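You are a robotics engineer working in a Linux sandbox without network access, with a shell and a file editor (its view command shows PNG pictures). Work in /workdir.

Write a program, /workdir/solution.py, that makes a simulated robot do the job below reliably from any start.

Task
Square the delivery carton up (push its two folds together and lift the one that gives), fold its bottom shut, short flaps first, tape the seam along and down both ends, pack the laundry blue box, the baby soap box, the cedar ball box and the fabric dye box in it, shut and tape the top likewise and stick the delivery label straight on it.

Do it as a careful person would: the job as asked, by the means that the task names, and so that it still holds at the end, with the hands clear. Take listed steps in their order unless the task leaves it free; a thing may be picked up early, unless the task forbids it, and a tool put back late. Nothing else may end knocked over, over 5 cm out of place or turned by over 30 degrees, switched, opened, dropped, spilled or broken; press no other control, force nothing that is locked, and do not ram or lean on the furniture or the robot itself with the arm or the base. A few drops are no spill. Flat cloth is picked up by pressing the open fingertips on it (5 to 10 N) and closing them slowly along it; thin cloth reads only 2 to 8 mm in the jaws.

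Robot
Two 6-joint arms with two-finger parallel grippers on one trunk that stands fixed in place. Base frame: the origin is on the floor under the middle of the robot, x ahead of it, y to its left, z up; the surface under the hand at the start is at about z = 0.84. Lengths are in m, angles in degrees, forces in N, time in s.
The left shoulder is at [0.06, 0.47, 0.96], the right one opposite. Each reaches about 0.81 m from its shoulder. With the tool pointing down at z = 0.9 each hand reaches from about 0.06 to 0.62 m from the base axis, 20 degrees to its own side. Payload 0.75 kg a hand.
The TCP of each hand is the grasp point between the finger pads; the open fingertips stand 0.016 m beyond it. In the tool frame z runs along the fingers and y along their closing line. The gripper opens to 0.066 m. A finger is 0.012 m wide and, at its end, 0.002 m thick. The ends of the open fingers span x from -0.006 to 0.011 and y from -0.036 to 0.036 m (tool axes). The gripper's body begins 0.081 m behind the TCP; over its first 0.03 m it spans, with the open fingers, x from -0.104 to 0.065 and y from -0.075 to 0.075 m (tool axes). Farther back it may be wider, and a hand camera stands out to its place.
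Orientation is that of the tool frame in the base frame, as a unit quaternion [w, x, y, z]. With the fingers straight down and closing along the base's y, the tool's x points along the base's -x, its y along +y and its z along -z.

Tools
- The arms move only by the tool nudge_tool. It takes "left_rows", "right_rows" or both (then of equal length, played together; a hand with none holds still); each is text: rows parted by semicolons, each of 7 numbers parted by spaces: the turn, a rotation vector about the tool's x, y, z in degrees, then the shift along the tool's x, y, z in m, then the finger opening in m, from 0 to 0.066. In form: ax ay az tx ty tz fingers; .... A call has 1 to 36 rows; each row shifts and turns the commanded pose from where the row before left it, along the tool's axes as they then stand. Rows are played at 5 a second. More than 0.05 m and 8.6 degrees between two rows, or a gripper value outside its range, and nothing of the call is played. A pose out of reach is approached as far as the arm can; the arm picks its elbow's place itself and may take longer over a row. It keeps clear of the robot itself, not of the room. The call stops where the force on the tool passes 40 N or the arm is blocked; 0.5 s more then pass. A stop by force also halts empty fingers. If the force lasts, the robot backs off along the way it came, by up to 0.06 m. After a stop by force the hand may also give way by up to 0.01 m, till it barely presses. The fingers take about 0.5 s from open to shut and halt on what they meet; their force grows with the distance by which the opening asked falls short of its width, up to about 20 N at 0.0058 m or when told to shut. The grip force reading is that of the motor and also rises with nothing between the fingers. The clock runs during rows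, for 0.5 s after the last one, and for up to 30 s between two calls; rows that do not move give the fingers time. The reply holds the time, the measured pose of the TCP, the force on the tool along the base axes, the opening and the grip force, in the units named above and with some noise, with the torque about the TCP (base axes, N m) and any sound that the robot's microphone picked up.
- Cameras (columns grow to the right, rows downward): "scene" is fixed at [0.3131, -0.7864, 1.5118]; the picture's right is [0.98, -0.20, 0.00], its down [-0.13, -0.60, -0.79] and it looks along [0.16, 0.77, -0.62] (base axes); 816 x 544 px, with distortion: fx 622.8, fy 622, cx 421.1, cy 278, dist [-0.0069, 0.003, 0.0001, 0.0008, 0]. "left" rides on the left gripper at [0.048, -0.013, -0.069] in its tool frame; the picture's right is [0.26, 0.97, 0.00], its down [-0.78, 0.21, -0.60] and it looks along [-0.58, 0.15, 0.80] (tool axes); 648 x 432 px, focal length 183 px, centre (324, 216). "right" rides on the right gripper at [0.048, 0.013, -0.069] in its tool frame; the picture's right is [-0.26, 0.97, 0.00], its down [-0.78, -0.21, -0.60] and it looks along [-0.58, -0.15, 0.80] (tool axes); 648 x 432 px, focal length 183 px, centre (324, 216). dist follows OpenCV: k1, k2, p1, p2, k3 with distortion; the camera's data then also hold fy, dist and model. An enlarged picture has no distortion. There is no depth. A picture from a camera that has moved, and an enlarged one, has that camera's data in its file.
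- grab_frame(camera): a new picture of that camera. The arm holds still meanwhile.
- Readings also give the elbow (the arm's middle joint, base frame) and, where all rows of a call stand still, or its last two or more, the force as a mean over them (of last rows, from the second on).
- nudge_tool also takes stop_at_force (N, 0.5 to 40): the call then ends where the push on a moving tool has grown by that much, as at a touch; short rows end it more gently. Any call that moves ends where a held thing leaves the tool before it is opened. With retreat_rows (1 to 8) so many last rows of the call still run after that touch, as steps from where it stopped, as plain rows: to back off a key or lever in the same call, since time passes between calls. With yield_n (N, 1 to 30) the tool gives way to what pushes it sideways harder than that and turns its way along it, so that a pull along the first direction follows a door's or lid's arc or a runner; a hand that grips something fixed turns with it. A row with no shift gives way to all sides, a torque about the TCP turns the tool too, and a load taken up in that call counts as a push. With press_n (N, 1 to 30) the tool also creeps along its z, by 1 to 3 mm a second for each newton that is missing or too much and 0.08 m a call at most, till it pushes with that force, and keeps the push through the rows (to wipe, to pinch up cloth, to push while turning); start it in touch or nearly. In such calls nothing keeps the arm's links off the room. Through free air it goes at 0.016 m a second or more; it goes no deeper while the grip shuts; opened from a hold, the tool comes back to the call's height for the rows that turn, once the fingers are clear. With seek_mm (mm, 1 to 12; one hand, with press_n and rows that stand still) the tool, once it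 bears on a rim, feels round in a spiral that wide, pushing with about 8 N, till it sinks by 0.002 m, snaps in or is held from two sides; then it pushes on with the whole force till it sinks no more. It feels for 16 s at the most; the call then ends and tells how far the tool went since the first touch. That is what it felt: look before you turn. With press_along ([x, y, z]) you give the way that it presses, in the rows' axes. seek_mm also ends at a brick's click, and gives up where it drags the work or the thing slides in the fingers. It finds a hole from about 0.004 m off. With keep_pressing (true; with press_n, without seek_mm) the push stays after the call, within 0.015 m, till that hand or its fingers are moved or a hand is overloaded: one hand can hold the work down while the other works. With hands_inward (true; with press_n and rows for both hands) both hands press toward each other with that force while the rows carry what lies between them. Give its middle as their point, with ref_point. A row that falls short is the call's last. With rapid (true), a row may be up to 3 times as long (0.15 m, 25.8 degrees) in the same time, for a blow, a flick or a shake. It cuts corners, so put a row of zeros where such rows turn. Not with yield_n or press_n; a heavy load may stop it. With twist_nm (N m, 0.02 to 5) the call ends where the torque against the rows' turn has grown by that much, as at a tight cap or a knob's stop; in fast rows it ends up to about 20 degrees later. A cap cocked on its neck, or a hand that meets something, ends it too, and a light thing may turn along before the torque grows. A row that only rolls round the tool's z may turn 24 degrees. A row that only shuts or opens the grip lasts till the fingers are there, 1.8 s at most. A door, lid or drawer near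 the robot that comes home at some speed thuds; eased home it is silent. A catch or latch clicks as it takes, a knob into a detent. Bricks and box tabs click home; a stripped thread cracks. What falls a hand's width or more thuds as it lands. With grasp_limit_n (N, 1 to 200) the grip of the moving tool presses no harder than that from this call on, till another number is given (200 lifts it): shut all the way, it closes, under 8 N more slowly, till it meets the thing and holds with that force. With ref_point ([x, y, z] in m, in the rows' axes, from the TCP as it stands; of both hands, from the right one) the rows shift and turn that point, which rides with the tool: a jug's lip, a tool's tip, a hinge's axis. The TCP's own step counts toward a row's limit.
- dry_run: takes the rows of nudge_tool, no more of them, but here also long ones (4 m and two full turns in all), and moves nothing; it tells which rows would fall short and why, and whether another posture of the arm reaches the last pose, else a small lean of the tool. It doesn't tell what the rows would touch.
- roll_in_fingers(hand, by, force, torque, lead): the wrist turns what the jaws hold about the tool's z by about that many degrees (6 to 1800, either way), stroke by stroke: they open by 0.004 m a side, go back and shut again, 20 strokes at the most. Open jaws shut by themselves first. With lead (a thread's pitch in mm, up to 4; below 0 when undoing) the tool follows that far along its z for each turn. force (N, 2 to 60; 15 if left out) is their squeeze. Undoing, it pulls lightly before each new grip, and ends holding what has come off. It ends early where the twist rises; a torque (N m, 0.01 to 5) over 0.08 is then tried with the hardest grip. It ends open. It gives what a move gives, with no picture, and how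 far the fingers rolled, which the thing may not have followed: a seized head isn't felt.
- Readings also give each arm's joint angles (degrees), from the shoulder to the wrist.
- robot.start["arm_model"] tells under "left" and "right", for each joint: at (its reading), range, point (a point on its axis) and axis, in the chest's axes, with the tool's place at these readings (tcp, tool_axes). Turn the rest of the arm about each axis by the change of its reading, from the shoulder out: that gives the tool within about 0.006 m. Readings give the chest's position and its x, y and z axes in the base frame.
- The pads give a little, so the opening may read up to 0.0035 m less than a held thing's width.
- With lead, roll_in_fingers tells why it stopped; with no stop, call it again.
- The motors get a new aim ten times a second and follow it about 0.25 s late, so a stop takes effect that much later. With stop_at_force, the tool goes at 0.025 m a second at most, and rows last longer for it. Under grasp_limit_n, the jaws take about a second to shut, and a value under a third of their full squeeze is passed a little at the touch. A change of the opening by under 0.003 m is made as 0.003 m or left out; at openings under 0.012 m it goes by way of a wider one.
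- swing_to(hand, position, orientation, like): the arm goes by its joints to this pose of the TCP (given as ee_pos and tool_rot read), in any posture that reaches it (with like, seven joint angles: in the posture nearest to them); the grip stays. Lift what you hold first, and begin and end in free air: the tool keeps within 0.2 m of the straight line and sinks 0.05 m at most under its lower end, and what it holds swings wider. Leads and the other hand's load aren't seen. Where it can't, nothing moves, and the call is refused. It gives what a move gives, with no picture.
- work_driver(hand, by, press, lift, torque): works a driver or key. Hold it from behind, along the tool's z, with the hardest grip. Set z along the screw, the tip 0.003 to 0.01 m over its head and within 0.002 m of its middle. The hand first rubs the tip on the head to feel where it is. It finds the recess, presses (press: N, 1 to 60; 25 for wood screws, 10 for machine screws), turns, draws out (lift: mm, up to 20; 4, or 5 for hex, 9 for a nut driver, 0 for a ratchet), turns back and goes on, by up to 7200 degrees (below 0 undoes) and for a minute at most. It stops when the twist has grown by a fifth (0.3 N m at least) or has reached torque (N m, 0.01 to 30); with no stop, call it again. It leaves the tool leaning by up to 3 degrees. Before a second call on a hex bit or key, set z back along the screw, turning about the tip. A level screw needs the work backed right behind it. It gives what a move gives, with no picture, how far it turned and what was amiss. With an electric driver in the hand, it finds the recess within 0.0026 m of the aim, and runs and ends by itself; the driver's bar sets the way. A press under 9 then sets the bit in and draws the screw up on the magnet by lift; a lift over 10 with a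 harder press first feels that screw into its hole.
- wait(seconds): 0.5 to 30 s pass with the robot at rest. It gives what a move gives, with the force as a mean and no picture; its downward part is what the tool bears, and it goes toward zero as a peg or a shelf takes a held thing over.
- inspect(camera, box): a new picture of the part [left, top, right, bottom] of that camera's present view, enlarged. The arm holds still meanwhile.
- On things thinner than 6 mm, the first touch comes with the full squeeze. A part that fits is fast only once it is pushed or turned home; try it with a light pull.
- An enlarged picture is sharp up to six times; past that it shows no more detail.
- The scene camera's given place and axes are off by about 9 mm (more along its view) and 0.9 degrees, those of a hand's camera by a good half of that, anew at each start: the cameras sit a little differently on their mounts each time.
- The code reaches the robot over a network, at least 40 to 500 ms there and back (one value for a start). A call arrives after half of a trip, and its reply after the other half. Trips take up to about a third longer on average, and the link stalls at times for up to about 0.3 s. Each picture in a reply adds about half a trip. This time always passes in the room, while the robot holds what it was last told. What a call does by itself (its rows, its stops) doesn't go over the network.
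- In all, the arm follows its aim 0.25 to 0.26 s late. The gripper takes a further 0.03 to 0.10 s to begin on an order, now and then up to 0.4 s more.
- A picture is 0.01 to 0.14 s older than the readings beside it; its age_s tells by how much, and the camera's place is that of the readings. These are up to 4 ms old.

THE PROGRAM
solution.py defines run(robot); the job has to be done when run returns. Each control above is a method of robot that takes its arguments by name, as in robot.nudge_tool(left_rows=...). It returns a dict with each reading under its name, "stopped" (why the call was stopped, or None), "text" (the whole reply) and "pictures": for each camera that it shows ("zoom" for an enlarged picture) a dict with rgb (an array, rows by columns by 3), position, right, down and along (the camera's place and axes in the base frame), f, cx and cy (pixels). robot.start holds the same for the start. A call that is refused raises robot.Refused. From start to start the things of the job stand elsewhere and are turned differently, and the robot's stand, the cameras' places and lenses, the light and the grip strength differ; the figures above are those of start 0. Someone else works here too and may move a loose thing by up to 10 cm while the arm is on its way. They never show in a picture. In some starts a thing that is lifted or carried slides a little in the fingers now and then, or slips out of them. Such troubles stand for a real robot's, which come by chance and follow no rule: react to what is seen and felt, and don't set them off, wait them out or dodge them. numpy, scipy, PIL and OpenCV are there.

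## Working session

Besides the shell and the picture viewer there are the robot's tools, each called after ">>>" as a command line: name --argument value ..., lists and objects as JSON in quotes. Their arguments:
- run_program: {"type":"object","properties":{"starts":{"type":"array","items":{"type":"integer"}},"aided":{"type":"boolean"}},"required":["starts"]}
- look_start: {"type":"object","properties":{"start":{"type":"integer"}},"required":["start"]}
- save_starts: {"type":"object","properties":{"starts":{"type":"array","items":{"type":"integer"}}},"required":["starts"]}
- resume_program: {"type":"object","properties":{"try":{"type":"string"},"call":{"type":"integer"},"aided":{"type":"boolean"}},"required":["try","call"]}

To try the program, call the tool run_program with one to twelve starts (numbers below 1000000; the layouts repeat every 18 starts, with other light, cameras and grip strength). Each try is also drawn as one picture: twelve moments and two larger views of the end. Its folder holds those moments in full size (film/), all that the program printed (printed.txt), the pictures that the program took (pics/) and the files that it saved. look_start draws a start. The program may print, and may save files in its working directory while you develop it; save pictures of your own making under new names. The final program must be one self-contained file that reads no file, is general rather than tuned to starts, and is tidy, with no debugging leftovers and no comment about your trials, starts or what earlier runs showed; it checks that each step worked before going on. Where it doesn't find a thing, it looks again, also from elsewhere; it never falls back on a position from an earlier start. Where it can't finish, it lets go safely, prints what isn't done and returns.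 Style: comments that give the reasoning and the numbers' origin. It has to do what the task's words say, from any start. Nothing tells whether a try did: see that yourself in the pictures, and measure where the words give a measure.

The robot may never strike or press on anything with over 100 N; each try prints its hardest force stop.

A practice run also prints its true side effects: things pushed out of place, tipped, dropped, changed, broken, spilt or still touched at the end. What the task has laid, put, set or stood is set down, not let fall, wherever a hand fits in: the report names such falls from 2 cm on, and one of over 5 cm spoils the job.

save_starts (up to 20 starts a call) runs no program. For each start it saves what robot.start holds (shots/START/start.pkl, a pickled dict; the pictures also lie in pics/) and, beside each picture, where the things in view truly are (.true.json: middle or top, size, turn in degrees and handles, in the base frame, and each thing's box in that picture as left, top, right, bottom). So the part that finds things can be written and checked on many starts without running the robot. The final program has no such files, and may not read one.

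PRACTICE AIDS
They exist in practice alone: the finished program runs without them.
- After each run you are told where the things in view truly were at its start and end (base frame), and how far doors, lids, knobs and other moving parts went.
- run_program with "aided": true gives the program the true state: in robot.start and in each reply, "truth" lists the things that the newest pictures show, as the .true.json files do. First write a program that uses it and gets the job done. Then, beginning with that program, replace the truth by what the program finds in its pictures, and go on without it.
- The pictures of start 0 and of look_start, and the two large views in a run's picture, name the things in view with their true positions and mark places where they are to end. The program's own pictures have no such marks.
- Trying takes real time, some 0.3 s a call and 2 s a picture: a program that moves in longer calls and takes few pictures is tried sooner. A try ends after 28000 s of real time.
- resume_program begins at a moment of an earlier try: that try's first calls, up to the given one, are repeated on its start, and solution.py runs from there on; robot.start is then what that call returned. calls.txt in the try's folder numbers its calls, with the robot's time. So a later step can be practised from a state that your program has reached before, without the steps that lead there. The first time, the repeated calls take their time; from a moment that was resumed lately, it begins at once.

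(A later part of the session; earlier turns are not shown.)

```bash
cd /workdir; cat src/a_geom.py src/b_arm.py
```

```text
import itertools
import math
import re

import cv2
import numpy as np
from scipy.ndimage import gaussian_filter1d, map_coordinates
from scipy.optimize import least_squares

# ---------------------------------------------------------------- geometry

X, Y, Z = np.eye(3)
EYE = np.eye(3)


class Trouble(Exception):
    """A step could not be done or did not hold."""


def vec(*values):
    return np.array(values, float)


def norm(v):
    return float(np.linalg.norm(v))


def unit(v):
    return np.asarray(v, float) / norm(v)


def sind(a):
    return math.sin(math.radians(a))


def cosd(a):
    return math.cos(math.radians(a))


def wrap(a, period=360.0):
    return (a + period / 2) % period - period / 2


def heading(v):
    return math.degrees(math.atan2(v[1], v[0]))


def turn(rotvec):
    """Rotation matrix of a rotation vector given in degrees."""
    return cv2.Rodrigues(np.radians(np.asarray(rotvec, float)))[0]


def turn_of(R):
    """Rotation vector of a matrix, in degrees."""
    s = vec(R[2, 1] - R[1, 2], R[0, 2] - R[2, 0], R[1, 0] - R[0, 1]) / 2
    c = (np.trace(R) - 1) / 2
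    if c > -0.9:
        return np.degrees(s * (math.atan2(norm(s), c) / norm(s) if norm(s) > 1e-12 else 1.0))
    return np.degrees(cv2.Rodrigues(R)[0].ravel())


def rot_z(a):
    c, s = cosd(a), sind(a)
    return np.array([[c, -s, 0], [s, c, 0], [0, 0, 1.0]])


def rot_y(a):
    c, s = cosd(a), sind(a)
    return np.array([[c, 0, s], [0, 1.0, 0], [-s, 0, c]])


def rot_x(a):
    c, s = cosd(a), sind(a)
    return np.array([[1.0, 0, 0], [0, c, -s], [0, s, c]])


def from_quat(q):
    s = norm(q[1:])
    return turn(np.asarray(q[1:]) / s * 2 * math.degrees(math.atan2(s, q[0]))) if s > 1e-9 else EYE


def to_quat(R):
    v = turn_of(R)
    a = norm(v)
    return [cosd(a / 2)] + [float(c) for c in v / max(a, 1e-9) * sind(a / 2)]


def aim(azimuth, dip, roll=0.0):
    """Tool axes with the fingers toward `azimuth`, `dip` below level; at roll 0 the jaws close level."""
    return rot_z(azimuth) @ rot_y(90 + dip) @ rot_z(roll)


def axes(z, y):
    """Tool axes with the fingers along z, closing as nearly along y as can be."""
    z = unit(z)
    y = unit(y - z * (y @ z))
    return np.column_stack([np.cross(y, z), y, z])


class Pose:
    """A place p and axes R. `a * b` chains two poses, `a(points)` maps points."""

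    def __init__(self, p=(0, 0, 0), R=EYE):
        self.p, self.R = np.asarray(p, float), R

    def __mul__(self, other):
        return Pose(self.p + self.R @ other.p, self.R @ other.R)

    def __call__(self, points):
        return np.asarray(points, float) @ self.R.T + self.p

    def __add__(self, shift):
        return Pose(self.p + shift, self.R)

    def __sub__(self, shift):
        return Pose(self.p - shift, self.R)

    def inv(self):
        return Pose(-self.R.T @ self.p, self.R.T)

    def ahead(self, distance):
        return self + self.R[:, 2] * distance

    def turned(self, rotvec, about):
        R = turn(rotvec)
        return Pose(about + R @ (self.p - about), R @ self.R)

    def toward(self, other, share):
        return Pose(self.p + (other.p - self.p) * share, self.R @ turn(turn_of(self.R.T @ other.R) * share))


CORNERS = np.array(list(itertools.product((-1, 1), repeat=3)), float)
EDGES = [(a, b) for a in range(8) for b in range(a + 1, 8) if np.abs(CORNERS[a] - CORNERS[b]).sum() == 2]


def block(centre, size, R=EYE):
    """The eight corners of a cuboid; things are modelled as arrays of these."""
    return np.asarray(centre, float) + (CORNERS * np.asarray(size) / 2) @ R.T


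def span(x, y, z):
    return block([np.mean(x), np.mean(y), np.mean(z)], [x[1] - x[0], y[1] - y[0], z[1] - z[0]])


def half_axes(blocks):
    return np.stack([blocks[:, 4] - blocks[:, 0], blocks[:, 2] - blocks[:, 0], blocks[:, 1] - blocks[:, 0]], 1) / 2


def ray_hits(origin, points, blocks, limit=np.inf):
    """Whether each ray from origin through a point meets a block within `limit` times its length."""
    if not len(blocks) or not len(points):
        return np.zeros(len(points), bool)
    E = half_axes(blocks)
    E = E / (E * E).sum(2, keepdims=True)
    start = np.einsum('bij,bj->bi', E, origin - blocks.mean(1))[:, None]
    step = (points - origin) @ E.transpose(0, 2, 1)
    step = np.where(np.abs(step) < 1e-9, 1e-9, step)
    t0, t1 = (-1 - start) / step, (1 - start) / step
    near, far = np.minimum(t0, t1).max(2), np.maximum(t0, t1).min(2)
    return ((near < far) & (far > 0) & (near < limit)).any(0)


def distances(points, blocks):
    """Signed distance of every point from every block: an array of blocks by points."""
    E = half_axes(blocks)
    half = np.linalg.norm(E, axis=2)
    d = np.abs((points[None] - blocks.mean(1)[:, None]) @ (E / half[..., None]).transpose(0, 2, 1)) - half[:, None]
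    return np.linalg.norm(np.maximum(d, 0), axis=2) + np.minimum(d.max(2), 0)
from a_geom import *
# ---------------------------------------------------------------- the arms

# Link lengths and joint ranges as robot.start["arm_model"] gives them, taken back to all joints at zero.
UPPER_ARM, FOREARM, HAND = vec(0.0595, 0, 0.3), 0.3, 0.2
JOINT_LOW, JOINT_HIGH = vec(-175, -104, 2, -175, -105, -175), vec(175, 70, 178, 175, 126, 175)
LINKS = ((rot_z, 2, 0 * X), (rot_y, 1, 0 * X), (rot_y, 1, UPPER_ARM), (rot_z, 2, 0.2 * Z), (rot_y, 1, 0.1 * Z),
         (rot_z, 2, 0.07 * Z))
# Mass (kg) and its centre for the links after the waist: typical for an arm of this build.
MASSES = ((1, 0.80, vec(0.02, 0, 0.227)), (2, 0.39, 0.105 * Z), (3, 0.27, 0.05 * Z), (4, 0.13, 0.047 * Z),
          (5, 0.60, vec(-0.015, 0, 0.045)))
# A joint rests off its command by SAG per N m of weight, and trails it by STICK plus DRAG per N m
# (degrees, fitted to the readings against the commands).
SAG = vec(0.31, 0.22, 0.12, 0.55, 0.25, 0.3)
STICK = vec(0.16, 0.50, 0.35, 0.22, 0.26, 0.19)
DRAG = vec(0, 0.10, 0.04, 0, 0, 0)
OPEN = 0.066
TIP = 0.016  # the fingertips stand this far beyond the TCP
# Beyond this distance from shoulder to wrist, the joints' friction alone reads as 40 N and stops the arm.
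REACH = 0.555


def tip(point, R):
    """The tool's pose that puts the fingertips at a point."""
    return Pose(point - R[:, 2] * TIP, R)


def finger_points(opening, steps=1):
    """Points on both fingers in tool axes: 12 mm wide at the tip, 52 mm wide and 20 mm thick at the root."""
    profile = ((TIP, 0.006, 0, 0.002), (0.006, 0.009, 0.001, 0.007), (-0.006, 0.013, 0.002, 0.012),
               (-0.02, 0.017, 0.004, 0.018), (-0.035, 0.021, 0.005, 0.024), (-0.05, 0.027, 0.007, 0.027),
               (-0.07, 0.021, 0.007, 0.027))
    rings = np.array([[(0.002 + sx * wide, sy * (opening / 2 + y), z) for y in (inner, outer) for sx in (-1, 0, 1)
                       for sy in (-1, 1)] for z, wide, inner, outer in profile])
    return np.concatenate([np.linspace(a, b, steps + 1)[1:] for a, b in zip(rings, rings[1:])] + [rings[:1]]).reshape(-1, 3)


# The finger rail, the motor, the camera block on its bracket, and the wrist (tool axes, measured in pictures).
HAND_BLOCKS = np.array([span((-0.025, 0.027), (-0.075, 0.075), (-0.097, -0.072)),
                        span((-0.038, 0.015), (-0.035, 0.035), (-0.13, -0.08)),
                        span((-0.07, -0.035), (-0.02, 0.02), (-0.132, -0.108)),
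                        span((-0.107, -0.064), (-0.023, 0.023), (-0.135, -0.09)),
                        span((-0.025, 0.025), (-0.03, 0.03), (-0.2, -0.13))])


def edge_points(blocks, step=0.018):
    points = []
    for B in blocks:
        for a, b in EDGES:
            points += list(np.linspace(B[a], B[b], 2 + int(norm(B[a] - B[b]) / step)))
    return np.unique(np.round(points, 5), axis=0)


def rod(a, b, width):
    along = unit(b - a)
    return block((a + b) / 2, (width, width, norm(b - a)), axes(along, X if abs(along[0]) < 0.9 else Y))


class Arm:
    """One arm. Poses and joint angles here are true ones; `error` is what the motors' readings lack."""

    def __init__(self, name):
        self.name = name
        self.side = 1 if name == 'left' else -1
        self.shoulder = vec(0.06, 0.47 * self.side, 0.96)
        self.signs = vec(-self.side, 1, 1, -self.side, 1, -self.side)  # the left arm's roll joints count backward
        self.error = np.zeros(6)
        self.mount = np.zeros(6)  # the hand camera's shift (mm) and turn (degrees) on its mount
        stalk = span((0.025, 0.064), (-0.013 * self.side - 0.012, -0.013 * self.side + 0.012), (-0.088, -0.064))
        self.blocks = np.concatenate([HAND_BLOCKS, [stalk]])
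        self.body = edge_points(self.blocks)
        self.load = None  # (mass, centre in tool axes) of what is carried
        self.grip = OPEN
        self.trail = np.zeros(6)  # per joint, from -1 to 1: the way it last moved
        self.trim = np.zeros(6)  # what the model of sag and friction lacks at the present place
        self.read = self.q = self.pose = self.force = self.opening = self.goal = self.q_goal = self.sent = None

    def frames(self, q):
        """Each joint's point, the axes after it and its own axis; and the tool's pose."""
        p, R, joints = self.shoulder, EYE, []
        for angle, (rot, axis, offset) in zip(q, LINKS):
            p = p + R @ offset
            R = R @ rot(angle)
            joints.append((p, R, R[:, axis]))
        return joints, Pose(p + R[:, 2] * (HAND - 0.07), R)

    def forward(self, q):
        return self.frames(q)[1]

    def stretch(self, pose):
        """Distance from shoulder to wrist; the arm is straight at 0.606 m."""
        return norm(pose.p - pose.R[:, 2] * HAND - self.shoulder)

    def postures(self, pose, margin=0.0):
        """The joint angles that give this pose, elbow up: none, one or two."""
        w = pose.p - pose.R[:, 2] * HAND - self.shoulder
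        upper = norm(UPPER_ARM)
        c = (w @ w - upper ** 2 - FOREARM ** 2) / (2 * upper * FOREARM)
        if abs(c) > 1:
            return []
        bend, crank = math.acos(c), math.atan2(UPPER_ARM[0], UPPER_ARM[2])
        lean = math.atan2(math.hypot(w[0], w[1]), w[2]) - math.atan2(FOREARM * math.sin(bend), upper + FOREARM * c)
        arm = np.degrees([math.atan2(w[1], w[0]), lean - crank, bend + crank])
        M = (rot_z(arm[0]) @ rot_y(arm[1] + arm[2])).T @ pose.R
        found = [np.r_[arm, np.degrees([math.atan2(s * M[1, 2], s * M[0, 2]),
                                        math.atan2(s * math.hypot(M[0, 2], M[1, 2]), M[2, 2]),
                                        math.atan2(s * M[2, 1], -s * M[2, 0])])] for s in (1, -1)]
        return [q for q in found if (q - self.error > JOINT_LOW + margin).all()
                and (q - self.error < JOINT_HIGH - margin).all()]

    def posture(self, pose, like):
        return min(self.postures(pose, 1.0), key=lambda q: np.abs(q - like).sum(), default=None)

    def courses(self, poses, margin=4.0):
        """The ways to go through all these poses without a jump of the joints: each a list of postures."""
        found = []
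        for q in self.postures(poses[0], margin):
            way = [q]
            for pose in poses[1:]:
                way += [q for q in self.postures(pose, margin) if np.abs(q - way[-1]).max() < 45][:1]
            if len(way) == len(poses):
                found.append(way)
        return found

    def with_roll(self, pose, q):
        """The posture near q that keeps q's forearm roll, has the fingertips where `pose` has them, and its axes
        as nearly as that allows."""
        def miss(change):
            at = self.forward(q + np.insert(change, 3, 0))
            return np.r_[(at.ahead(TIP).p - pose.ahead(TIP).p) * 3000, turn_of(at.R @ pose.R.T)]

        return q + np.insert(least_squares(miss, np.zeros(5)).x, 3, 0)

    def weight(self, q):
        """The torque of gravity about each joint."""
        joints, tool = self.frames(q)
        masses = [(link, mass, joints[link][0] + joints[link][1] @ centre) for link, mass, centre in MASSES]
        if self.load:
            masses.append((5, self.load[0], tool(self.load[1])))
        return vec(*[sum(9.81 * mass * (axis[1] * (at[0] - p[0]) - axis[0] * (at[1] - p[1]))
                         for link, mass, at in masses if link >= j) for j, (p, _, axis) in enumerate(joints)])

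    def command(self, q):
        """The pose to command so that the arm truly comes to q, against its sag and friction."""
        torque = self.weight(q)
        return self.forward(q - self.error - SAG * torque + self.trail * (STICK + DRAG * np.abs(torque)) + self.trim)

    def pressing(self, pose, force):
        """The pose to aim for so that the fingertips, kept at `pose` by what they touch, push with `force`."""
        q = self.posture(pose, self.q_goal)
        if q is None:
            return pose
        at = pose.ahead(TIP).p
        return self.forward(q + SAG * vec(*[axis @ np.cross(at - p, force) for p, _, axis in self.frames(q)[0]]))

    def points(self, pose, opening=None, fingers=True):
        tips = finger_points(self.grip if opening is None else opening)
        return pose(np.concatenate([self.body, tips]) if fingers else self.body)

    def limbs(self, q):
        """Upper arm, forearm and wrist housing as blocks."""
        joints = self.frames(q)[0]
        elbow, wrist, R = joints[2][0], joints[4][0], joints[3][1]
        return np.array([rod(self.shoulder, elbow, 0.07), rod(elbow, wrist, 0.055),
                         block(wrist + R @ vec(0, 0, -0.015), (0.075, 0.085, 0.09), R)])

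    def solid(self, q, opening=None):
        """The whole arm as blocks."""
        half = (self.grip if opening is None else opening) / 2
        fingers = [span((0.002 - wide, 0.002 + wide), sorted((s * (half + inner), s * (half + outer))), z)
                   for s in (-1, 1) for wide, inner, outer, z in ((0.011, 0, 0.009, (0, TIP)),
                                                                  (0.019, 0.002, 0.02, (-0.028, 0)),
                                                                  (0.027, 0.004, 0.027, (-0.072, -0.028)))]
        return np.concatenate([self.limbs(q), self.forward(q)(np.concatenate([self.blocks, fingers]))])


class Rig:
    """Both arms, driven in true poses."""

    def __init__(self, robot):
        self.robot = robot
        self.left, self.right = self.arms = Arm('left'), Arm('right')
        self.reply = None
        self.take(robot.start)
        for arm in self.arms:
            arm.grip = arm.opening
            self.adopt(arm)

    def take(self, reply):
        self.reply = reply
        for arm in self.arms:
            if arm.name + '_ee_pos' in reply:
                angles = reply[arm.name + '_joint angles']
                arm.read = vec(*angles[:2], *angles[3:]) * arm.signs
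                arm.told = Pose(reply[arm.name + '_ee_pos'], from_quat(reply[arm.name + '_tool_rot']))
                arm.force = vec(*reply.get(arm.name + '_mean force', reply[arm.name + '_contact_force']))
                arm.opening = reply[arm.name + '_opening']
            arm.q = arm.read + arm.error
            arm.pose = arm.forward(arm.q) + (arm.told.p - arm.forward(arm.read).p)
        return reply

    def adopt(self, arm):
        """After a stop the command is not known; it is taken to be the one that holds the arm where it is."""
        arm.trail, arm.trim = np.zeros(6), np.zeros(6)
        arm.goal, arm.q_goal, arm.sent = arm.pose, arm.q, arm.command(arm.q)

    def swing(self, arm, q):
        """Go straight by the joints to a posture, through free air."""
        trail, arm.trail, arm.trim = arm.trail, np.clip((q - arm.q) / 2, -1, 1), np.zeros(6)
        sent, angles = arm.command(q), [float(a) for a in (q - arm.error) * arm.signs]
        try:
            reply = self.take(self.robot.swing_to(hand=arm.name, position=[float(c) for c in sent.p],
                                                  orientation=to_quat(sent.R), like=angles[:2] + [0.0] + angles[2:]))
        except self.robot.Refused:
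            arm.trail = trail
            return self.follow({arm: np.linspace(arm.q_goal, q, 2 + int(np.abs(q - arm.q_goal).max() / 5))[1:]})
        arm.goal, arm.q_goal, arm.sent = arm.forward(q), q, sent
        if reply['stopped']:
            self.adopt(arm)
            raise Trouble(f'the {arm.name} arm was stopped on its way: {reply["stopped"]}')

    def rows(self, arm, pose, grip):
        """The rows of nudge_tool that take an arm on to a true pose, or to a posture."""
        q, pose = (arm.posture(pose, arm.q_goal), pose) if isinstance(pose, Pose) else (pose, arm.forward(pose))
        if q is None or (np.abs(q - arm.q_goal).max() > 60 and abs(q[4]) > 22):
            raise Trouble(f'the {arm.name} hand cannot reach {pose.p.round(3)}')
        step = q - arm.q_goal
        if abs(step[3]) > 20:  # with the wrist nearly straight, the forearm has to roll far; it does so in stages
            first = self.rows(arm, arm.with_roll(pose, arm.q_goal + step * 18 / abs(step[3])), grip)
            return first + self.rows(arm, pose, grip)
        arm.trail = np.clip(arm.trail + step / 0.12, -1, 1)
        arm.trim = arm.trim * math.exp(-np.abs(step).max() / 25)
        sent = arm.command(q)
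        local = arm.sent.inv() * sent
        arm.goal, arm.q_goal, arm.sent, arm.grip = pose, q, sent, grip
        spin = turn_of(local.R)
        parts = math.ceil(max(norm(local.p) / 0.048, norm(spin) / 8.3, 1e-6))
        return ['%.4f %.4f %.4f %.6f %.6f %.6f %.4f' % (*spin / parts, *turn(-spin * k / parts) @ local.p / parts, grip)
                for k in range(parts)]

    def move(self, ways, speed=0.12, spin=30.0, hold=0, **options):
        """Move each arm through its list of poses, the arms' legs in step. A number in a list sets the jaws."""
        ways = {arm: way if isinstance(way, list) else [way] for arm, way in ways.items()}
        state = {arm: (arm.goal, arm.grip) for arm in ways}
        paths = {arm: [] for arm in ways}
        for leg in range(max(map(len, ways.values()))):
            ends, count = {}, 1
            for arm, way in ways.items():
                item = way[min(leg, len(way) - 1)]
                pose, grip = state[arm]
                ends[arm] = (item if isinstance(item, tuple) else (item, grip) if isinstance(item, Pose)
                             else (pose, item))
                step = pose.inv() * ends[arm][0]
                count = max(count, math.ceil(5 * max(norm(step.p) / speed, norm(turn_of(step.R)) / spin) - 1e-6),
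                            3 if ends[arm][1] != grip else 1)
            for arm in ways:
                paths[arm] += [(state[arm][0].toward(ends[arm][0], k / count), ends[arm][1])
                               for k in range(1, count + 1)]
            state = ends
        steps = [{arm: paths[arm][k] for arm in ways} for k in range(len(paths[next(iter(ways))]))]
        steps += steps[-1:] * hold
        for _ in range(4):
            done, stop = self.play(steps, options)
            if not stop:
                return
            # A flap that slides off a finger is also told as a held thing leaving; that is no reason to end.
            if 'left the tool' not in stop or any(arm.load for arm in ways):
                break
            steps = steps[done:]
        raise Trouble(f'a move was stopped: {stop}')

    def follow(self, ways, **options):
        """Play postures, one a row: for ways on which a wrist goes straight, where poses would be ambiguous."""
        stop = self.play([{arm: (q, arm.grip) for arm, q in zip(ways, postures)} for postures in zip(*ways.values())],
                         options)[1]
        if stop:
            raise Trouble(f'a move was stopped: {stop}')

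    def play(self, steps, options):
        """Send the steps, 36 rows a call. Returns how many were done, and why the rest was not."""
        arms = list(steps[0])
        saved = [dict(vars(arm)) for arm in arms]
        rows, owner = {arm: [] for arm in arms}, []
        try:
            for index, step in enumerate(steps):
                some = {arm: self.rows(arm, *step[arm]) for arm in arms}
                count = max(map(len, some.values()))
                owner += [index] * count
                for arm in arms:
                    rows[arm] += some[arm] + ['0 0 0 0 0 0 %.4f' % arm.grip] * (count - len(some[arm]))
        except Trouble:
            for arm, state in zip(arms, saved):
                vars(arm).update(state)
            raise
        for first in range(0, len(owner), 36):
            text = {arm.name + '_rows': '; '.join(rows[arm][first:first + 36]) for arm in arms}
            stop = self.take(self.robot.nudge_tool(**text, **options))['stopped']
            if stop:
                row = re.search(r'row (\d+)', stop)
                done = owner[min(first + (int(row[1]) - 1 if row else 0), len(owner) - 1)]
                for arm in arms:
                    self.adopt(arm)
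                    arm.grip = steps[done][arm][1]
                return done, stop
        return len(steps), None

    def settle(self, *arms, within=0.0012, tries=3):
        """In free air: take out what the readings still lack of the goal."""
        for _ in range(tries):
            off = [arm for arm in arms if norm(arm.goal.p - arm.pose.p) > within]
            if not off:
                return
            for arm in off:
                lack = arm.q_goal - arm.q
                lack = np.where(np.abs(lack) > 0.07, np.clip(lack, -2, 2), 0)
                onward = lack * arm.trail > 0.5 * np.abs(lack)
                arm.trim = arm.trim + np.where(onward, lack, 0)
                arm.trail = np.where(lack != 0, np.sign(lack), arm.trail)
            self.move({arm: arm.goal for arm in off})
```

```bash
cd /workdir; cat src/c_things.py src/d_ways.py src/m_close.py
```

```text
from b_arm import *
# ---------------------------------------------------------------- the things

TABLE = 0.84
CARD = 0.0035
LONG, WIDE, FLAP = 0.22, 0.15, 0.076  # the carton inside, and the length of its flaps
HINGE = (0.0505, 0.0467)  # the long and the short flaps' creases, from the middle of the walls
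END, SIDE, LID = LONG / 2 + CARD, WIDE / 2 + CARD, HINGE[0] + CARD / 2  # half the shut carton's outside
BOTTOM, TOP = 0, 1
FAR, RIGHT, NEAR, LEFT = range(4)  # the walls, as the carton stands before the robot


class Carton:
    """Four walls and eight flaps. Its axes: x along the seam, z from bottom to top, from the middle of the walls.

    Walls count round from the one that starts on the table. `shear` is 2 degrees flat and 90 square;
    a flap is at 0 in line with its wall and at 90 shut."""

    def __init__(self, pose, shear=2.0, flaps=None):
        self.pose, self.shear = pose, shear
        self.flaps = np.zeros((2, 4)) if flaps is None else np.array(flaps, float)

    def walls(self):
        """Per wall: the middle of its card, its direction, its outward normal and its length."""
        side = vec(-cosd(self.shear), sind(self.shear), 0) * WIDE
        corners = [LONG / 2 * X - side / 2, -LONG / 2 * X - side / 2, -LONG / 2 * X + side / 2, LONG / 2 * X + side / 2]
        for a, b in zip(corners, corners[1:] + corners[:1]):
            along = unit(b - a)
            out = vec(-along[1], along[0], 0)
            yield (a + b) / 2 + out * CARD / 2, along, out, norm(b - a)

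    def blocks(self):
        """Per wall three blocks: the wall, its bottom flap and its top flap."""
        parts = []
        for i, (middle, along, out, length) in enumerate(self.walls()):
            parts.append(block(middle, (length, CARD, 2 * HINGE[i % 2]), np.column_stack([along, out, Z])))
            for end, up in ((BOTTOM, -Z), (TOP, Z)):
                c, s = cosd(self.flaps[end, i]), sind(self.flaps[end, i])
                parts.append(block(middle + up * HINGE[i % 2] + (up * c - out * s) * FLAP / 2,
                                   (length - 2 * CARD, CARD, FLAP),
                                   np.column_stack([along, out * c + up * s, up * c - out * s])))
        return self.pose(np.array(parts))

    def flap(self, wall, angle):
        """The axes of an upper flap at that angle: along its crease, out to its edge, out of its outer face."""
        middle, along, out, _ = list(self.walls())[wall]
        c, s = cosd(angle), sind(angle)
        return self.pose * Pose(middle + Z * HINGE[wall % 2], np.column_stack([along, Z * c - out * s, out * c + Z * s]))

    def touch(self, wall, angle, along, radius, R, opening, face=1):
        """The tool's pose with the fingers just touching an upper flap, on its outer (1) or inner (-1) face."""
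        flap = self.flap(wall, angle)
        pose = tip(flap((along, radius, 0)), R)
        points = (flap.inv() * pose)(finger_points(opening, 5))
        over = (np.abs(points[:, 0]) < (LONG, WIDE)[wall % 2] / 2 - CARD) & (np.abs(points[:, 1] - FLAP / 2) < FLAP / 2)
        return pose + flap.R[:, 2] * face * (CARD / 2 - (points[over, 2] * face).min())

    @property
    def seam(self):
        return heading(self.pose.R[:, 0])


# The tape gun's axes: x from the handle to the nose, y toward the roll, from the middle of its outline.
ROLLER, ROLLER_RADIUS = vec(0.141, -0.0495, 0), 0.0125
ROLL, ROLL_RADIUS = vec(0.035, 0.0085, 0), 0.054
HANDLE = vec(-0.072, -0.0165, 0)  # where it is held
GUN_BLOCKS = np.array([span((-0.153, -0.02), (-0.028, -0.005), (-0.015, 0.015)),
                       span((-0.019, 0.089), (-0.046, 0.063), (-0.03, 0.03)),
                       span((0.089, 0.154), (-0.062, -0.01), (-0.03, 0.03))])


class Box:
    """One of the goods; its x runs along its length."""

    def __init__(self, name, size, pose):
        self.name, self.size, self.pose = name, vec(*size), pose
        self.holder = self.in_hand = None

    def blocks(self):
        return self.pose(block((0, 0, 0), self.size))[None]
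from c_things import *
# ---------------------------------------------------------------- ways through the room


def gap_to(arm, q, blocks, held=()):
    """How near the arm, and the points it holds (tool axes), come to any of the blocks."""
    joints, tool = arm.frames(q)
    elbow, wrist = joints[2][0], joints[4][0]
    near = blocks[distances(np.array([tool.p, wrist, (elbow + wrist) / 2]), blocks).min(1) < (0.35 if len(held) else 0.2)]
    if not len(near):
        return 0.06
    hand = arm.points(tool) if not len(held) else np.concatenate([arm.points(tool), tool(held)])
    # The forearm and the wrist count as a chain of balls.
    chain = np.concatenate([np.linspace(elbow, wrist, 9), np.linspace(wrist, tool.ahead(-0.13).p, 3)])
    radius = np.r_[[0.05], [0.035] * 5, [0.05] * 4, 0.04, 0.035]
    return min(distances(hand, near).min(), (distances(chain, near) - radius).min(), 0.06)


def find_way(arm, start, end, blocks, held=(), clear=0.025):
    """Joint postures from start to end, such that the straight joint moves between them are free."""
    ends = [(q, arm.forward(q), min(clear, gap_to(arm, q, blocks, held) - 0.003)) for q in (start, end)]
    reach = vec(0.6, 0.6, 0.45, 0.2, 0.22, 0.11) * math.pi / 180  # how far a degree of each joint moves the hand

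    def free(a, b):
        count = 2 + int(np.abs(a - b) @ reach / 0.02)
        for k in sorted(range(1, count), key=lambda k: -(k & -k)):
            q = a + (b - a) * k / count
            need = min([clear] + [gap + 0.15 * (np.abs(q - at) @ reach) for at, _, gap in ends])
            if gap_to(arm, q, blocks, held) < need:
                return False
        # swing_to refuses a way that strays 0.2 m from the straight line or sinks 0.05 m under its ends.
        p, r = arm.forward(a).p, arm.forward(b).p
        between = [(k, arm.forward(a + (b - a) * k).p) for k in (0.25, 0.5, 0.75)]
        return all(norm(m - p - (r - p) * k) < 0.17 and m[2] > min(p[2], r[2]) - 0.035 for k, m in between)

    if free(start, end):
        return [end]
    # Postures drawn back and up from each end, then ever more scattered ones, are tried as stations.
    random = np.random.default_rng(0)
    trees = [[(start, [])], [(end, [])]]
    for attempt in range(400):
        side = attempt % 2
        root, path = trees[side][random.integers(len(trees[side])) if attempt > 12 else 0]
        pose = arm.forward(root)
        if attempt < 12:
            back, up = ((0.06, 0.06), (0, 0.1), (0.1, 0), (0.1, 0.15), (0, 0.22), (0.2, 0.2))[attempt // 2]
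            q = arm.posture(pose.ahead(-back) + up * Z, root)
        else:
            q = arm.posture(pose + random.normal(0, 0.07, 3) + 0.05 * Z, root)
            if q is not None and attempt % 4 > 1:
                q = q + (trees[1 - side][0][0] - q) * vec(1, 0, 0, 1, 1, 1) * random.random(6)
        if q is None or len(path) > 2 or gap_to(arm, q, blocks, held) < clear or not free(root, q):
            continue
        trees[side].append((q, path + [q]))
        for other, rest in sorted(trees[1 - side], key=lambda node: len(node[1]))[:8]:
            if free(q, other):
                first, second = (path + [q], rest) if side == 0 else (rest, path + [q])
                return first + second[::-1] + [end]
    return None


def travel(rig, arm, pose, blocks, like=None, held=()):
    """Bring the hand to a pose in free air, round the blocks and the other arm."""
    other = rig.arms[arm is rig.left]
    blocks = np.concatenate([blocks, other.solid(other.q)])
    postures = arm.postures(pose, 2.0)
    if like is not None:
        postures = sorted(postures, key=lambda q: np.abs(q - like).sum())[:1]
    for end in sorted(postures, key=lambda q: np.abs(q - arm.q).sum()):
        way = find_way(arm, arm.q, end, blocks, held)
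        if way:
            for q in way:
                rig.swing(arm, q)
            return
    raise Trouble(f'the {arm.name} hand has no free way to {pose.p.round(3)}')
from d_ways import *
# ---------------------------------------------------------------- shutting an end


def easiest(arm, ways):
    """The first of these lists of poses that is within comfortable reach, or else the least stretched."""
    return min(ways, key=lambda way: max(REACH, *[arm.stretch(pose) for pose in way]))


def sweep(start, end):
    return np.linspace(start, end, 2 + int(abs(end - start) / 6))


def crease_force(bend):
    """A long crease takes about 7.5 N at 58 mm, once it is bent by 20 degrees; a short one two thirds of that."""
    return 7.5 * min(max(bend / 20, 0), 1)


class Closing:
    """Folds the flaps of the end that faces up."""

    def fold_short_flaps(self):
        # Both flaps are pushed at once, so the forces cancel; two fingertips on each keep the open tube square.
        carton, rig = self.carton, self.rig

        def at(arm, angle):
            wall = LEFT if arm is self.left else RIGHT
            R = (aim(carton.seam - 180, np.interp(angle, (0, 90), (28, 37))) if arm is self.left
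                 else aim(carton.seam, np.interp(angle, (0, 90), (12, 42))))
            pose = carton.touch(wall, angle, 0, np.interp(angle, (30, 100), (0.058, 0.05)), R, OPEN)
            return pose, -carton.flap(wall, angle).R[:, 2] * crease_force(angle) * 0.66

        for arm in (self.right, self.left):
            self.travel(arm, at(arm, -25)[0] + 0.02 * Z, OPEN)
        rig.move({arm: [arm.pressing(*at(arm, angle)) for angle in sweep(-25, 104)] for arm in rig.arms}, speed=0.08)
        self.note('short')
        self.dwell()
        rig.move({arm: [at(arm, angle)[0] for angle in sweep(100, 35)] for arm in rig.arms}, speed=0.1)
        rig.move({arm: arm.goal.ahead(-0.03) + 0.03 * Z for arm in rig.arms})
        carton.flaps[TOP, [LEFT, RIGHT]] = 66
        self.park(self.left)

    def dwell(self):
        """Card that is held bent for ten seconds keeps six tenths of the bend."""
        self.rig.take(self.robot.wait(seconds=10))

    def crease_short_flap(self, wall):
        """Bend a short flap far into the empty carton, so that it stays shut by itself.

        The right fingers go down astride the wall and close: the forces stay within the hand."""
        carton, rig, right = self.carton, self.rig, self.right
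        side = 1 if wall == LEFT else -1
        down = tip(carton.pose((side * (END - 0.006), -0.012, HINGE[1] - 0.023)), aim(carton.seam - 90, 80))
        self.travel(right, tip(down.ahead(TIP).p + 0.08 * Z, aim(carton.seam - 90, 72)), OPEN)
        rig.settle(right)
        rig.move({right: [down, 0.017]}, speed=0.06, hold=1)
        self.note('astride')
        self.dwell()
        rig.move({right: [OPEN, tip(down.ahead(TIP).p + 0.08 * Z, aim(carton.seam - 90, 72))]}, speed=0.08)
        carton.flaps[TOP, wall] = 89

    def long_flap(self, arm, angle, along, begin=None):
        """Where a hand is when it has pushed its long flap to that angle; with `begin`, leaning into the push."""
        carton = self.carton
        if arm is self.left:
            # The fingers are turned toward the flap by more than they taper, so that their tip is what touches.
            wall, R = FAR, aim(carton.seam - 204, np.interp(angle, (20, 90), (18, 31)))
            pose = carton.touch(FAR, angle, -along, np.interp(angle, (50, 90), (0.06, 0.064)), R, 0)
        else:
            wall, R = NEAR, aim(carton.seam - 90, np.interp(angle, (-50, 0, 90), (22, 40, 55)))
            pose = carton.touch(NEAR, angle, along, np.interp(angle, (30, 90), (0.06, 0.05)), R, OPEN)
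        if begin is None:
            return pose
        return arm.pressing(pose, -carton.flap(wall, angle).R[:, 2] * crease_force(angle - begin))

    def long_flap_place(self, begin):
        """How far left of the middle the long flaps are pushed: as little as the left arm's reach allows."""
        return next((along for along in (0.03, 0.045, 0.06) if self.left.stretch(
            self.long_flap(self.left, min(begin - 15, 0), along)) < REACH), 0.072)

    def fold_long_flaps(self):
        carton, rig, left, right = self.carton, self.rig, self.left, self.right
        along = self.long_flap_place(0)
        for arm, grip in ((right, OPEN), (left, 0)):
            self.travel(arm, self.long_flap(arm, -18, along) + 0.02 * Z, grip)
        rig.move({arm: self.long_flap(arm, -18, along) for arm in rig.arms})
        rig.settle(*rig.arms)
        for a, b in ((-18, 15), (15, 45), (45, 92)):
            rig.move({arm: [self.long_flap(arm, angle, along, 0) for angle in sweep(a, b)] for arm in rig.arms}, speed=0.06)
            self.note(f'long {b}')
        self.release_long_flaps({left: along, right: along})

    def release_long_flaps(self, along):
        carton, rig = self.carton, self.rig
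        self.dwell()
        rig.move({arm: [self.long_flap(arm, angle, along[arm]) for angle in sweep(85, 30)] for arm in rig.arms}, speed=0.1)
        rig.move({arm: arm.goal.ahead(-0.04) + 0.02 * Z for arm in rig.arms})
        carton.flaps[TOP] = 54, 90, 54, 90
        self.park(self.left)

    def fold_long_flaps_over_goods(self):
        """Over the goods the short flaps cannot be bent far enough to stay shut, and standing up they would jam the
        long ones. So the right jaws spread between their edges and hold them, and the carton, while the left hand
        folds the far flap over them. Then the left hand holds that one down while the right folds the near one."""
        carton, rig, left, right = self.carton, self.rig, self.left, self.right
        far, short, near = carton.flaps[TOP, FAR], carton.flaps[TOP, [LEFT, RIGHT]].mean(), carton.flaps[TOP, NEAR]
        along = self.long_flap_place(far)

        def wedge(angle, depth):
            return tip(carton.pose((0, 0.028, HINGE[1] + FLAP * cosd(angle) - depth)), aim(carton.seam - 90, 85))

        self.travel(right, wedge(short, -0.03), 0.03)
        rig.settle(right)
        rig.move({right: [wedge(short, 0.016), OPEN]}, speed=0.06, hold=1)
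        self.note('in')
        rig.move({right: right.pressing(wedge(93, 0.016), -7 * Z)}, speed=0.04)
        self.note('wedge')
        carton.flaps[TOP, [LEFT, RIGHT]] = 90
        self.travel(left, self.long_flap(left, far - 16, along) + 0.01 * Z, 0)
        rig.settle(left)
        for a, b in ((far - 16, -20), (-20, 10), (10, 45), (45, 90)):
            rig.move({left: [self.long_flap(left, angle, along, far) for angle in sweep(a, b)]}, speed=0.06)
            self.note(f'far {b}')
        rig.move({left: left.pressing(self.long_flap(left, 90, along), -21 * Z)}, speed=0.04)
        carton.flaps[TOP, FAR] = 90
        rig.move({right: [0.03, wedge(90, -0.09)]}, speed=0.08)
        self.note('out')
        self.travel(right, self.long_flap(right, near - 16, along - 0.03), OPEN)
        rig.settle(right)
        for a, b in ((near - 16, -20), (-20, 10), (10, 45), (45, 92)):
            rig.move({right: [self.long_flap(right, angle, along - 0.03, near) for angle in sweep(a, b)]}, speed=0.06)
            self.note(f'near {b}')
        self.release_long_flaps({left: along, right: along - 0.03})
```

```bash
cd /workdir; cat src/n_tape.py src/o_turn.py src/p_pack.py
```

```text
from m_close import *
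# ---------------------------------------------------------------- taping


GUN_POINTS = np.concatenate([edge_points(GUN_BLOCKS[::2], 0.03), [ROLL + rot_z(a) @ vec(ROLL_RADIUS, 0, w)
                                                                  for a in range(0, 360, 20) for w in (-0.026, 0.026)]])


TAIL = LID - 0.051
SKEW = 7.5


def gun_at(roller, seam, lean):
    """The gun with its roller at a point, for taping toward the heading `seam`; at lean 0 its handle is upright."""
    ahead = rot_z(seam) @ X
    x, y = -cosd(lean) * Z - sind(lean) * ahead, sind(lean) * Z - cosd(lean) * ahead
    R = np.column_stack([x, y, np.cross(x, y)])
    return Pose(roller - R @ ROLLER, R)


def twisted(gun, force, give):
    """The gun turned about the grip by `give` degrees per N m of its own weight and of a force on its roller."""
    grip, axis = gun(HANDLE), gun.R[:, 2]
    torque = np.cross(gun(ROLLER) - grip, force) + np.cross(gun((0.02, 0, 0)) - grip, -1.7 * Z)
    return gun.turned(give * axis * (axis @ torque), grip)


class Taping:
    """Takes the tape gun, tapes the seam that faces up, and lays the gun down."""

    def over_handle(self, gun, along, depth):
        """The right tool over the handle of the lying gun, its TCP that far below the handle's axis."""
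        return Pose(gun((along, HANDLE[1], -depth)), aim(heading(gun.R[:, 0]), 90))

    def slide_gun(self, goal):
        """Take the lying gun's handle between the fingertips and slide it over its board."""
        rig, right = self.rig, self.right
        start, end = (self.over_handle(gun, -0.052, 0.004) for gun in (self.gun, goal))
        self.travel(right, start + 0.07 * Z, OPEN, like=vec(0, 0, 90, 0, 90, 0))
        rig.settle(right)
        rig.move({right: start}, speed=0.06)
        rig.settle(right)
        rig.move({right: 0.0}, hold=2)
        rig.move({right: end}, speed=0.06)
        rig.move({right: [0.05, end + 0.07 * Z]})
        self.gun = goal

    def take_gun(self):
        """Between the fingertips the gun would swing down. So its handle is drawn out over the table's edge and
        taken at the fingers' roots, where it lies against the hand."""
        rig, right = self.rig, self.right
        short = self.gun(HANDLE)[0] - (self.table_edge - 0.022)
        if abs(short) > 0.006:
            self.slide_gun(self.gun - short * X)
            self.see_gun()
        deep = self.over_handle(self.gun, HANDLE[0], 0.053)
        self.travel(right, deep + 0.11 * Z, 0.05, like=vec(0, 0, 90, 0, 90, 0))
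        rig.move({right: deep + 0.03 * Z}, speed=0.08)
        rig.settle(right)
        rig.move({right: deep}, speed=0.04)
        rig.settle(right, tries=1)
        rig.move({right: 0.0}, hold=3)
        self.gun_in_hand = deep.inv() * self.gun
        self.gun_place, self.gun = self.gun, None
        right.load = (0.2, self.gun_in_hand((0.02, 0, 0)))
        self.held['right'] = self.gun_in_hand(GUN_POINTS)
        rig.move({right: deep + 0.12 * Z}, speed=0.06)

    def lay_gun(self):
        rig, right = self.rig, self.right
        deep = self.over_handle(self.gun_place, HANDLE[0], 0.053)
        self.travel(right, deep + 0.1 * Z, like=vec(0, 0, 90, 0, 90, 0))
        rig.move({right: deep + 0.025 * Z}, speed=0.08)
        rig.settle(right)
        rig.move({right: deep}, speed=0.03)
        right.load, self.held['right'], self.gun = None, (), self.gun_place
        rig.move({right: [0.05, deep + 0.11 * Z]}, speed=0.08)

    def hold_lid(self, along):
        """The left fingers come down astride the seam and hold both long flaps shut."""
        carton, rig, left = self.carton, self.rig, self.left

        def at(angle, dip):
            point = carton.flap(NEAR, angle)((along, 0.056, CARD / 2))
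            _, half, z = carton.pose.inv()(point)
            pose = tip(carton.pose((along, 0, z + 0.004)), aim(carton.seam - 180, dip))
            return left.pressing(pose, -Z * np.interp(angle, (52, 90), (0, 19))), min(OPEN, max(2 * half - 0.004, 0.03))

        dip = next((dip for dip in range(50, 30, -4) if left.stretch(at(45, dip)[0] + 0.025 * Z) < REACH), 30)
        self.travel(left, at(45, dip)[0] + 0.025 * Z, OPEN)
        rig.settle(left)
        rig.move({left: [at(angle, dip) for angle in sweep(50, 90)]}, speed=0.06, hold=1)

    def roller(self, x, z, facing, lean, force, skew=0.0):
        """The right tool's pose with the roller pressing on the carton at (x, z) of its seam's plane.

        `facing` is the surface's direction: -90 the right wall, 0 the lid, 90 the left wall. The gun twists about
        the grip by 8 degrees per N m, wrist and pads together, and the arm gives by 1 mm for 0.8 N."""
        carton = self.carton
        normal = carton.pose.R @ vec(sind(facing), 0, cosd(facing))
        gun = gun_at(carton.pose((x, 0, z)) + normal * (ROLLER_RADIUS + 0.024 * abs(sind(skew))), carton.seam, lean)
        gun = gun.turned(skew * gun.R[:, 1], gun(ROLLER))
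        return twisted(gun, normal * force, -8) * self.gun_in_hand.inv() - normal * force / 800

    def over_the_top(self, start, end):
        """Postures from one call of `roller` to another, across the place where the wrist is straight.

        Keeping the gun upright there would spin the forearm into its stop. So the forearm's roll goes evenly from
        the one value to the other, and the gun may lean sideways meanwhile; its roller stays where it should be."""
        right, ahead = self.right, self.carton.pose.R[:, 0]
        first, last = (min(right.postures(self.roller(*end_)), key=lambda q: abs(q[3] - 90), default=None)
                       for end_ in (start, end))
        if first is None or last is None:
            raise Trouble('the gun cannot be brought round the first edge')
        point, postures = self.gun_in_hand(ROLLER), []
        for share in np.linspace(0, 1, 2 + int((end[3] - start[3]) / 7)):
            wanted, q = self.roller(*(vec(*start) + share * (vec(*end) - start))), first + share * (last - first)

            def miss(change):
                pose = right.forward(q + np.insert(change, 3, 0))
                spin = turn_of(pose.R @ wanted.R.T)
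                clear = unit(Z - ahead) * 0.025 * math.radians(norm(spin))  # a roller that leans dips one rim
                return [*(pose(point) - wanted(point) - clear) * 1000, spin[2], spin @ np.cross(Z, ahead)]

            postures.append(q + np.insert(least_squares(miss, np.zeros(5)).x, 3, 0))
        return postures

    def roll(self, *stations, speed=0.05, tries=4):
        """Move the roller through stations, steering it by the joints' readings.

        The force readings are all friction. How hard the roller presses shows in how far the soft arm is held
        back; at the first station it goes deeper till that is right, and it keeps correcting from there."""
        right, carton = self.right, self.carton
        for index, station in enumerate(stations):
            x, z, facing, _, force = station[:5]
            normal = carton.pose.R @ vec(sind(facing), 0, cosd(facing))
            for _ in range(tries if index == 0 else 1):
                self.rig.move({right: self.roller(*station) + self.steer}, speed=speed)
                is_at, sent_to = ((pose * self.gun_in_hand)(ROLLER) for pose in (right.pose, right.goal))
                miss = (carton.pose((x, 0, z)) + normal * ROLLER_RADIUS
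                        - twisted(right.pose * self.gun_in_hand, normal * force, 3)(ROLLER))
                if force:
                    sunk = miss @ normal
                    lever = np.cross(is_at - right.pose.p, normal) @ right.pose.R[:, 2]
                    lacking = force * (1 / 800 + math.radians(4.9) * lever ** 2) - (is_at - sent_to) @ normal
                    miss = miss - normal * (sunk + (lacking if sunk < 0.008 else 0))
                self.steer = np.clip(self.steer + 0.7 * miss, -0.02, 0.02)
                self.look((x, z, is_at, miss))
                if norm(miss) < 0.003:
                    break

    def tape_seam(self):
        self.hold_lid(0.055)
        self.tape_first_wall()
        self.tape_lid()
        self.tape_last_wall()

    def tape_first_wall(self):
        rig, right = self.rig, self.right
        self.steer = np.zeros(3)
        self.travel(right, self.roller(-END - 0.05, LID + 0.01, -90, -48, 0), like=vec(0, 0, 90, 90, 60, 110))
        self.see_gun_in_hand()
        self.roll((-END - 0.01, TAIL, -90, -55, 0))
        self.roll(*[(-END, z, -90, -55, 6.5) for z in (TAIL, LID - 0.03, LID - 0.009)], speed=0.04)
        start, end = (-END - 0.002, LID, -70, -35, 0), (-END + 0.006, LID + 0.005, 0, 30, 0)
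        rig.move({right: self.roller(*start)}, speed=0.06)
        rig.follow({right: self.over_the_top(start, end)})
        self.steer = np.zeros(3)
        self.roll(end)

    def tape_lid(self):
        carton, rig, left = self.carton, self.rig, self.left
        self.roll(*[(x, LID, 0, lean, 5) for x, lean in ((-END + 0.008, 30), (-0.07, 21), (-0.03, 12))], tries=2)
        # The tape holds the flaps now. The left hand makes way and holds the carton beside the tape,
        # because the tape's pull would tip it over.
        beside = self.beside_seam()
        rig.move({left: [left.pose + carton.pose.R @ vec(0.02, 0, 0.012), (beside + 0.02 * Z, 0.0)]}, speed=0.08)
        rig.settle(left)
        rig.move({left: [beside, left.pressing(beside, -14 * Z)]}, speed=0.05)
        self.roll(*[(x, LID, 0, lean, 5) for x, lean in ((0.015, 18), (0.06, 24), (END - 0.013, 30))], tries=1)
        self.steer = np.zeros(3)
        carton.flaps[TOP] = 90

    def beside_seam(self):
        return tip(self.carton.pose((0.066, -0.06, LID + 0.003)), aim(self.carton.seam - 228, 33))

    def tape_last_wall(self):
        carton, rig, left, right = self.carton, self.rig, self.left, self.right
        # Pressed end on, the gun would swing aside between the jaws. Held askew, it is pressed against the hand instead.
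        self.roll((END, LID + 0.005, 15, 50, 0, 2), (END + 0.004, LID + 0.003, 55, 75, 0, 5), tries=1)
        self.roll((END + 0.006, LID - 0.008, 90, 85, 0, SKEW))
        self.roll(*[(END, z, 90, 85, 5.5, SKEW) for z in (LID - 0.012, LID - 0.03, TAIL)], speed=0.03)
        off = self.roller(END, TAIL, 90, 85, 0, SKEW)
        rig.move({right: [off + carton.pose.R @ vec(0.035, 0.02, 0.01), off + carton.pose.R @ vec(0.055, 0.065, 0.115)]}, speed=0.08)
        self.look((0, 0, X, X * 0))
        beside = self.beside_seam()
        rig.move({left: [beside + 0.015 * Z, beside + carton.pose.R @ vec(0.05, -0.01, 0.04)]})
from n_tape import *
# ---------------------------------------------------------------- turning the carton over


class Turning:
    def turn_over(self, place):
        """Hold the taped carton between both hands by its end walls, roll it over, and set it down at `place`.

        The hands are 150 mm across and have to clear the table both before and after, which is 180 mm apart in the
        carton's axes. So the jaws are upright, and the axis lies midway between the two."""
        carton, rig = self.carton, self.rig
        pivot = vec(0, 0, (LID - HINGE[0] - FLAP) / 2)

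        def hand(arm, axis, roll, out=0.0):
            R = aim(heading(axis.R[:, 0]) + 90 + 90 * arm.side, 0, 90 + roll * -arm.side)
            return tip(axis((arm.side * (END + out), 0, 0)), R)

        def squeezing(axis, roll, force=9.0):
            return {arm: arm.pressing(hand(arm, axis, roll), -axis.R[:, 0] * arm.side * force) for arm in rig.arms}

        def bear(stations, speed):
            ways = [squeezing(*station) for station in stations]
            rig.move({arm: [way[arm] for way in ways] for arm in rig.arms}, speed=speed, spin=25)

        start = Pose(carton.pose(pivot), rot_z(carton.seam))
        end = Pose(vec(*place.p[:2], TABLE + LID - pivot[2]), place.R)
        for arm, like in ((self.right, vec(0, 45, 85, 70, 110, -45)), (self.left, vec(-65, 35, 110, -10, -55, 95))):
            self.travel(arm, hand(arm, start, 0, 0.03) + 0.025 * Z, 0.032, like)
        rig.move({arm: hand(arm, start, 0, 0.012) for arm in rig.arms}, speed=0.06)
        rig.settle(*rig.arms)
        rig.move({arm: hand(arm, start, 0) for arm in rig.arms}, speed=0.03)
        bear([(start, 0, force) for force in (3, 6, 9)], 0.03)
        self.note('squeezed')
        bear([(start + height * Z, 0) for height in (0.015, 0.03, 0.045)], 0.05)
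        self.note('lifted')
        for a in (0, 60, 120):
            bear([(start.toward(end, roll / 180) + 0.045 * Z, roll) for roll in range(a + 5, a + 61, 5)], 0.08)
            self.note('rolled')
        bear([(end + height * Z, 180) for height in (0.03, 0.015, 0.006, 0)], 0.03)
        self.note('down')
        bear([(end, 180, force) for force in (6, 3, 0)], 0.03)
        rig.move({arm: [hand(arm, end, 180, 0.015) + 0.003 * Z, hand(arm, end, 180, 0.035) + 0.04 * Z] for arm in rig.arms},
                 speed=0.06)
        self.carton = Carton(Pose(vec(*place.p[:2], TABLE + LID), place.R), 90, [[90] * 4, [0] * 4])
        self.note('off')
from o_turn import *
# ---------------------------------------------------------------- packing

SPREAD = -43  # where the long flaps rest after spreading
LEAN = 18  # the right hand holds a box leaning this far along it, so that its camera block fits in the carton


class Packing:
    def spread_long_flaps(self):
        """The hand is as wide as the carton, so both long flaps are bent outward first, at once for balance.

        A finger's edge lies across each flap's rim and presses toward the crease, so that friction holds it there."""
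        carton, rig, left, right = self.carton, self.rig, self.left, self.right

        def at(arm, angle, share, dip):
            if arm is left:
                flap, R, edge = carton.flap(FAR, angle), aim(carton.seam - 207, dip), vec(0.0155, -0.035, -0.008)
            else:
                flap, R, edge = carton.flap(NEAR, angle), aim(carton.seam - 90, 58), vec(0.0155, 0, -0.008)
            pose = Pose(flap((-0.08 * arm.side, FLAP, -CARD / 2)) - R @ edge, R)
            force = flap.R @ vec(0, -np.interp(-angle, (20, 65), (5, 1)), 0.76 * crease_force(-angle))
            return arm.pressing(pose, force * share)

        dip = next((dip for dip in range(50, 32, -3) if left.stretch(at(left, -45, 1, dip)) < REACH), 32)
        inward = {arm: carton.pose.R[:, 1] * arm.side for arm in rig.arms}
        for arm in (right, left):
            self.travel(arm, at(arm, 0, 0, dip) + 0.025 * Z + 0.004 * inward[arm], OPEN)
        rig.settle(*rig.arms)
        rig.move({arm: at(arm, 0, 0, dip) + 0.003 * Z for arm in rig.arms}, speed=0.04)
        self.note(f'hook {dip}')
        for a, b in ((0, -64),):
            rig.move({arm: [at(arm, angle, 1, dip) for angle in sweep(a, b)] for arm in rig.arms}, speed=0.05)
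            self.note(f'spread {b}')
        self.dwell()
        rig.move({arm: [at(arm, angle, 0, dip) + 0.004 * Z for angle in sweep(-64, -34)] + [at(arm, -34, 0, dip) + 0.03 * Z]
                  for arm in rig.arms}, speed=0.08)
        carton.flaps[TOP, [FAR, NEAR]] = SPREAD

    def carry(self, arm, box):
        """Note that the hand now holds the box."""
        box.holder, box.in_hand = arm, arm.goal.inv() * box.pose
        arm.load = (0.06, box.in_hand.p)
        self.held[arm.name] = box.in_hand(edge_points([block((0, 0, 0), box.size)], 0.03))

    def let_go(self, arm, box):
        box.pose, box.holder = arm.goal * box.in_hand, None
        arm.load, self.held[arm.name] = None, ()

    def pick_box(self, box):
        """The left hand takes the box by its rear half, with the camera block trailing."""
        rig, left = self.rig, self.left
        others = self.blocks(without=box)
        options = []
        for flip, dip, skew, bank in itertools.product((0, 180), (50, 45, 55), (0, 8, -8, 16, -16), (0, 8, -8)):
            frame = box.pose * Pose(R=rot_z(flip))
            pose = tip(frame((-0.014, 0, box.size[2] / 2 - 0.021)), frame.R @ rot_x(bank) @ aim(skew, dip, 180))
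            way = [pose + 0.07 * Z, pose + 0.035 * Z, pose]
            for course in left.courses(way):
                gap = min(gap_to(left, q, others) for q in course)
                options.append((1000 * min(gap, 0.01) - abs(skew) / 6 - abs(bank) / 3 - abs(dip - 50) / 6
                                - 500 * max(0, max(map(left.stretch, way)) - REACH), frame, pose, course[0], gap, dip, skew, bank))
        if not options:
            raise Trouble(f'the {box.name} is out of reach')
        _, box.pose, pose, like, *info = max(options, key=lambda option: option[0])
        print('pick', box.name, info, like.round(), left.stretch(pose))
        self.travel(left, pose + 0.07 * Z, OPEN, like)
        rig.move({left: pose + 0.03 * Z}, speed=0.1)
        rig.settle(left)
        rig.move({left: [pose, 0.0]}, speed=0.05, hold=2)
        self.carry(left, box)
        rig.move({left: pose + 0.07 * Z}, speed=0.08)

    def hand_over(self, box):
        """Only the right arm reaches down into the carton; it takes the box from the left hand by its other half."""
        rig, left, right = self.rig, self.left, self.right
        grip = tip(vec(0.021, 0, box.size[2] / 2 - 0.012), aim(180, 90 - LEAN))
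        place = Pose((min(self.table_edge + 0.03, 0.35), 0.0, 1.04), rot_z(-90) @ rot_y(12))
        self.travel(left, place * box.in_hand.inv())
        rig.settle(left)
        box.pose = left.pose * box.in_hand
        self.see_held(box)
        take = box.pose * grip
        self.travel(right, take.ahead(-0.035), OPEN, like=vec(60, 0, 90, 0, 90, -20))
        rig.settle(right)
        rig.move({right: [take, 0.0]}, speed=0.04, hold=2)
        self.let_go(left, box)
        self.carry(right, box)
        rig.move({left: [OPEN, left.goal - box.pose.R[:, 0] * 0.07]})

    def stow(self, box, end, side):
        """Set the box down in a quarter of the carton. The hand leans toward the middle both ways."""
        carton, rig, right = self.carton, self.rig, self.right
        floor = 2 * CARD - LID

        def at(x, y, height):
            R = rot_x(15 * side) @ rot_z(90 + 90 * end)
            return carton.pose * Pose((x * end, y * side, floor + box.size[2] / 2 + height), R) * box.in_hand.inv()

        way = [at(0.04, 0.022, 0.1), at(0.046, 0.028, 0.05), at(0.046, 0.032, 0.012)]
        self.travel(right, way[0], like=vec(40, 0, 90, 0, 90, -13 + 90 * end))
        rig.settle(right)
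        rig.move({right: way[1]}, speed=0.08)
        rig.settle(right)
        rig.move({right: way[2]}, speed=0.04)
        self.note('low')
        self.let_go(right, box)
        rig.move({right: float(box.size[1] + 0.008)}, hold=1)
        rig.move({right: way[1::-1]}, speed=0.08)
        box.pose = carton.pose * Pose((0.046 * end, 0.032 * side, floor + box.size[2] / 2))
```

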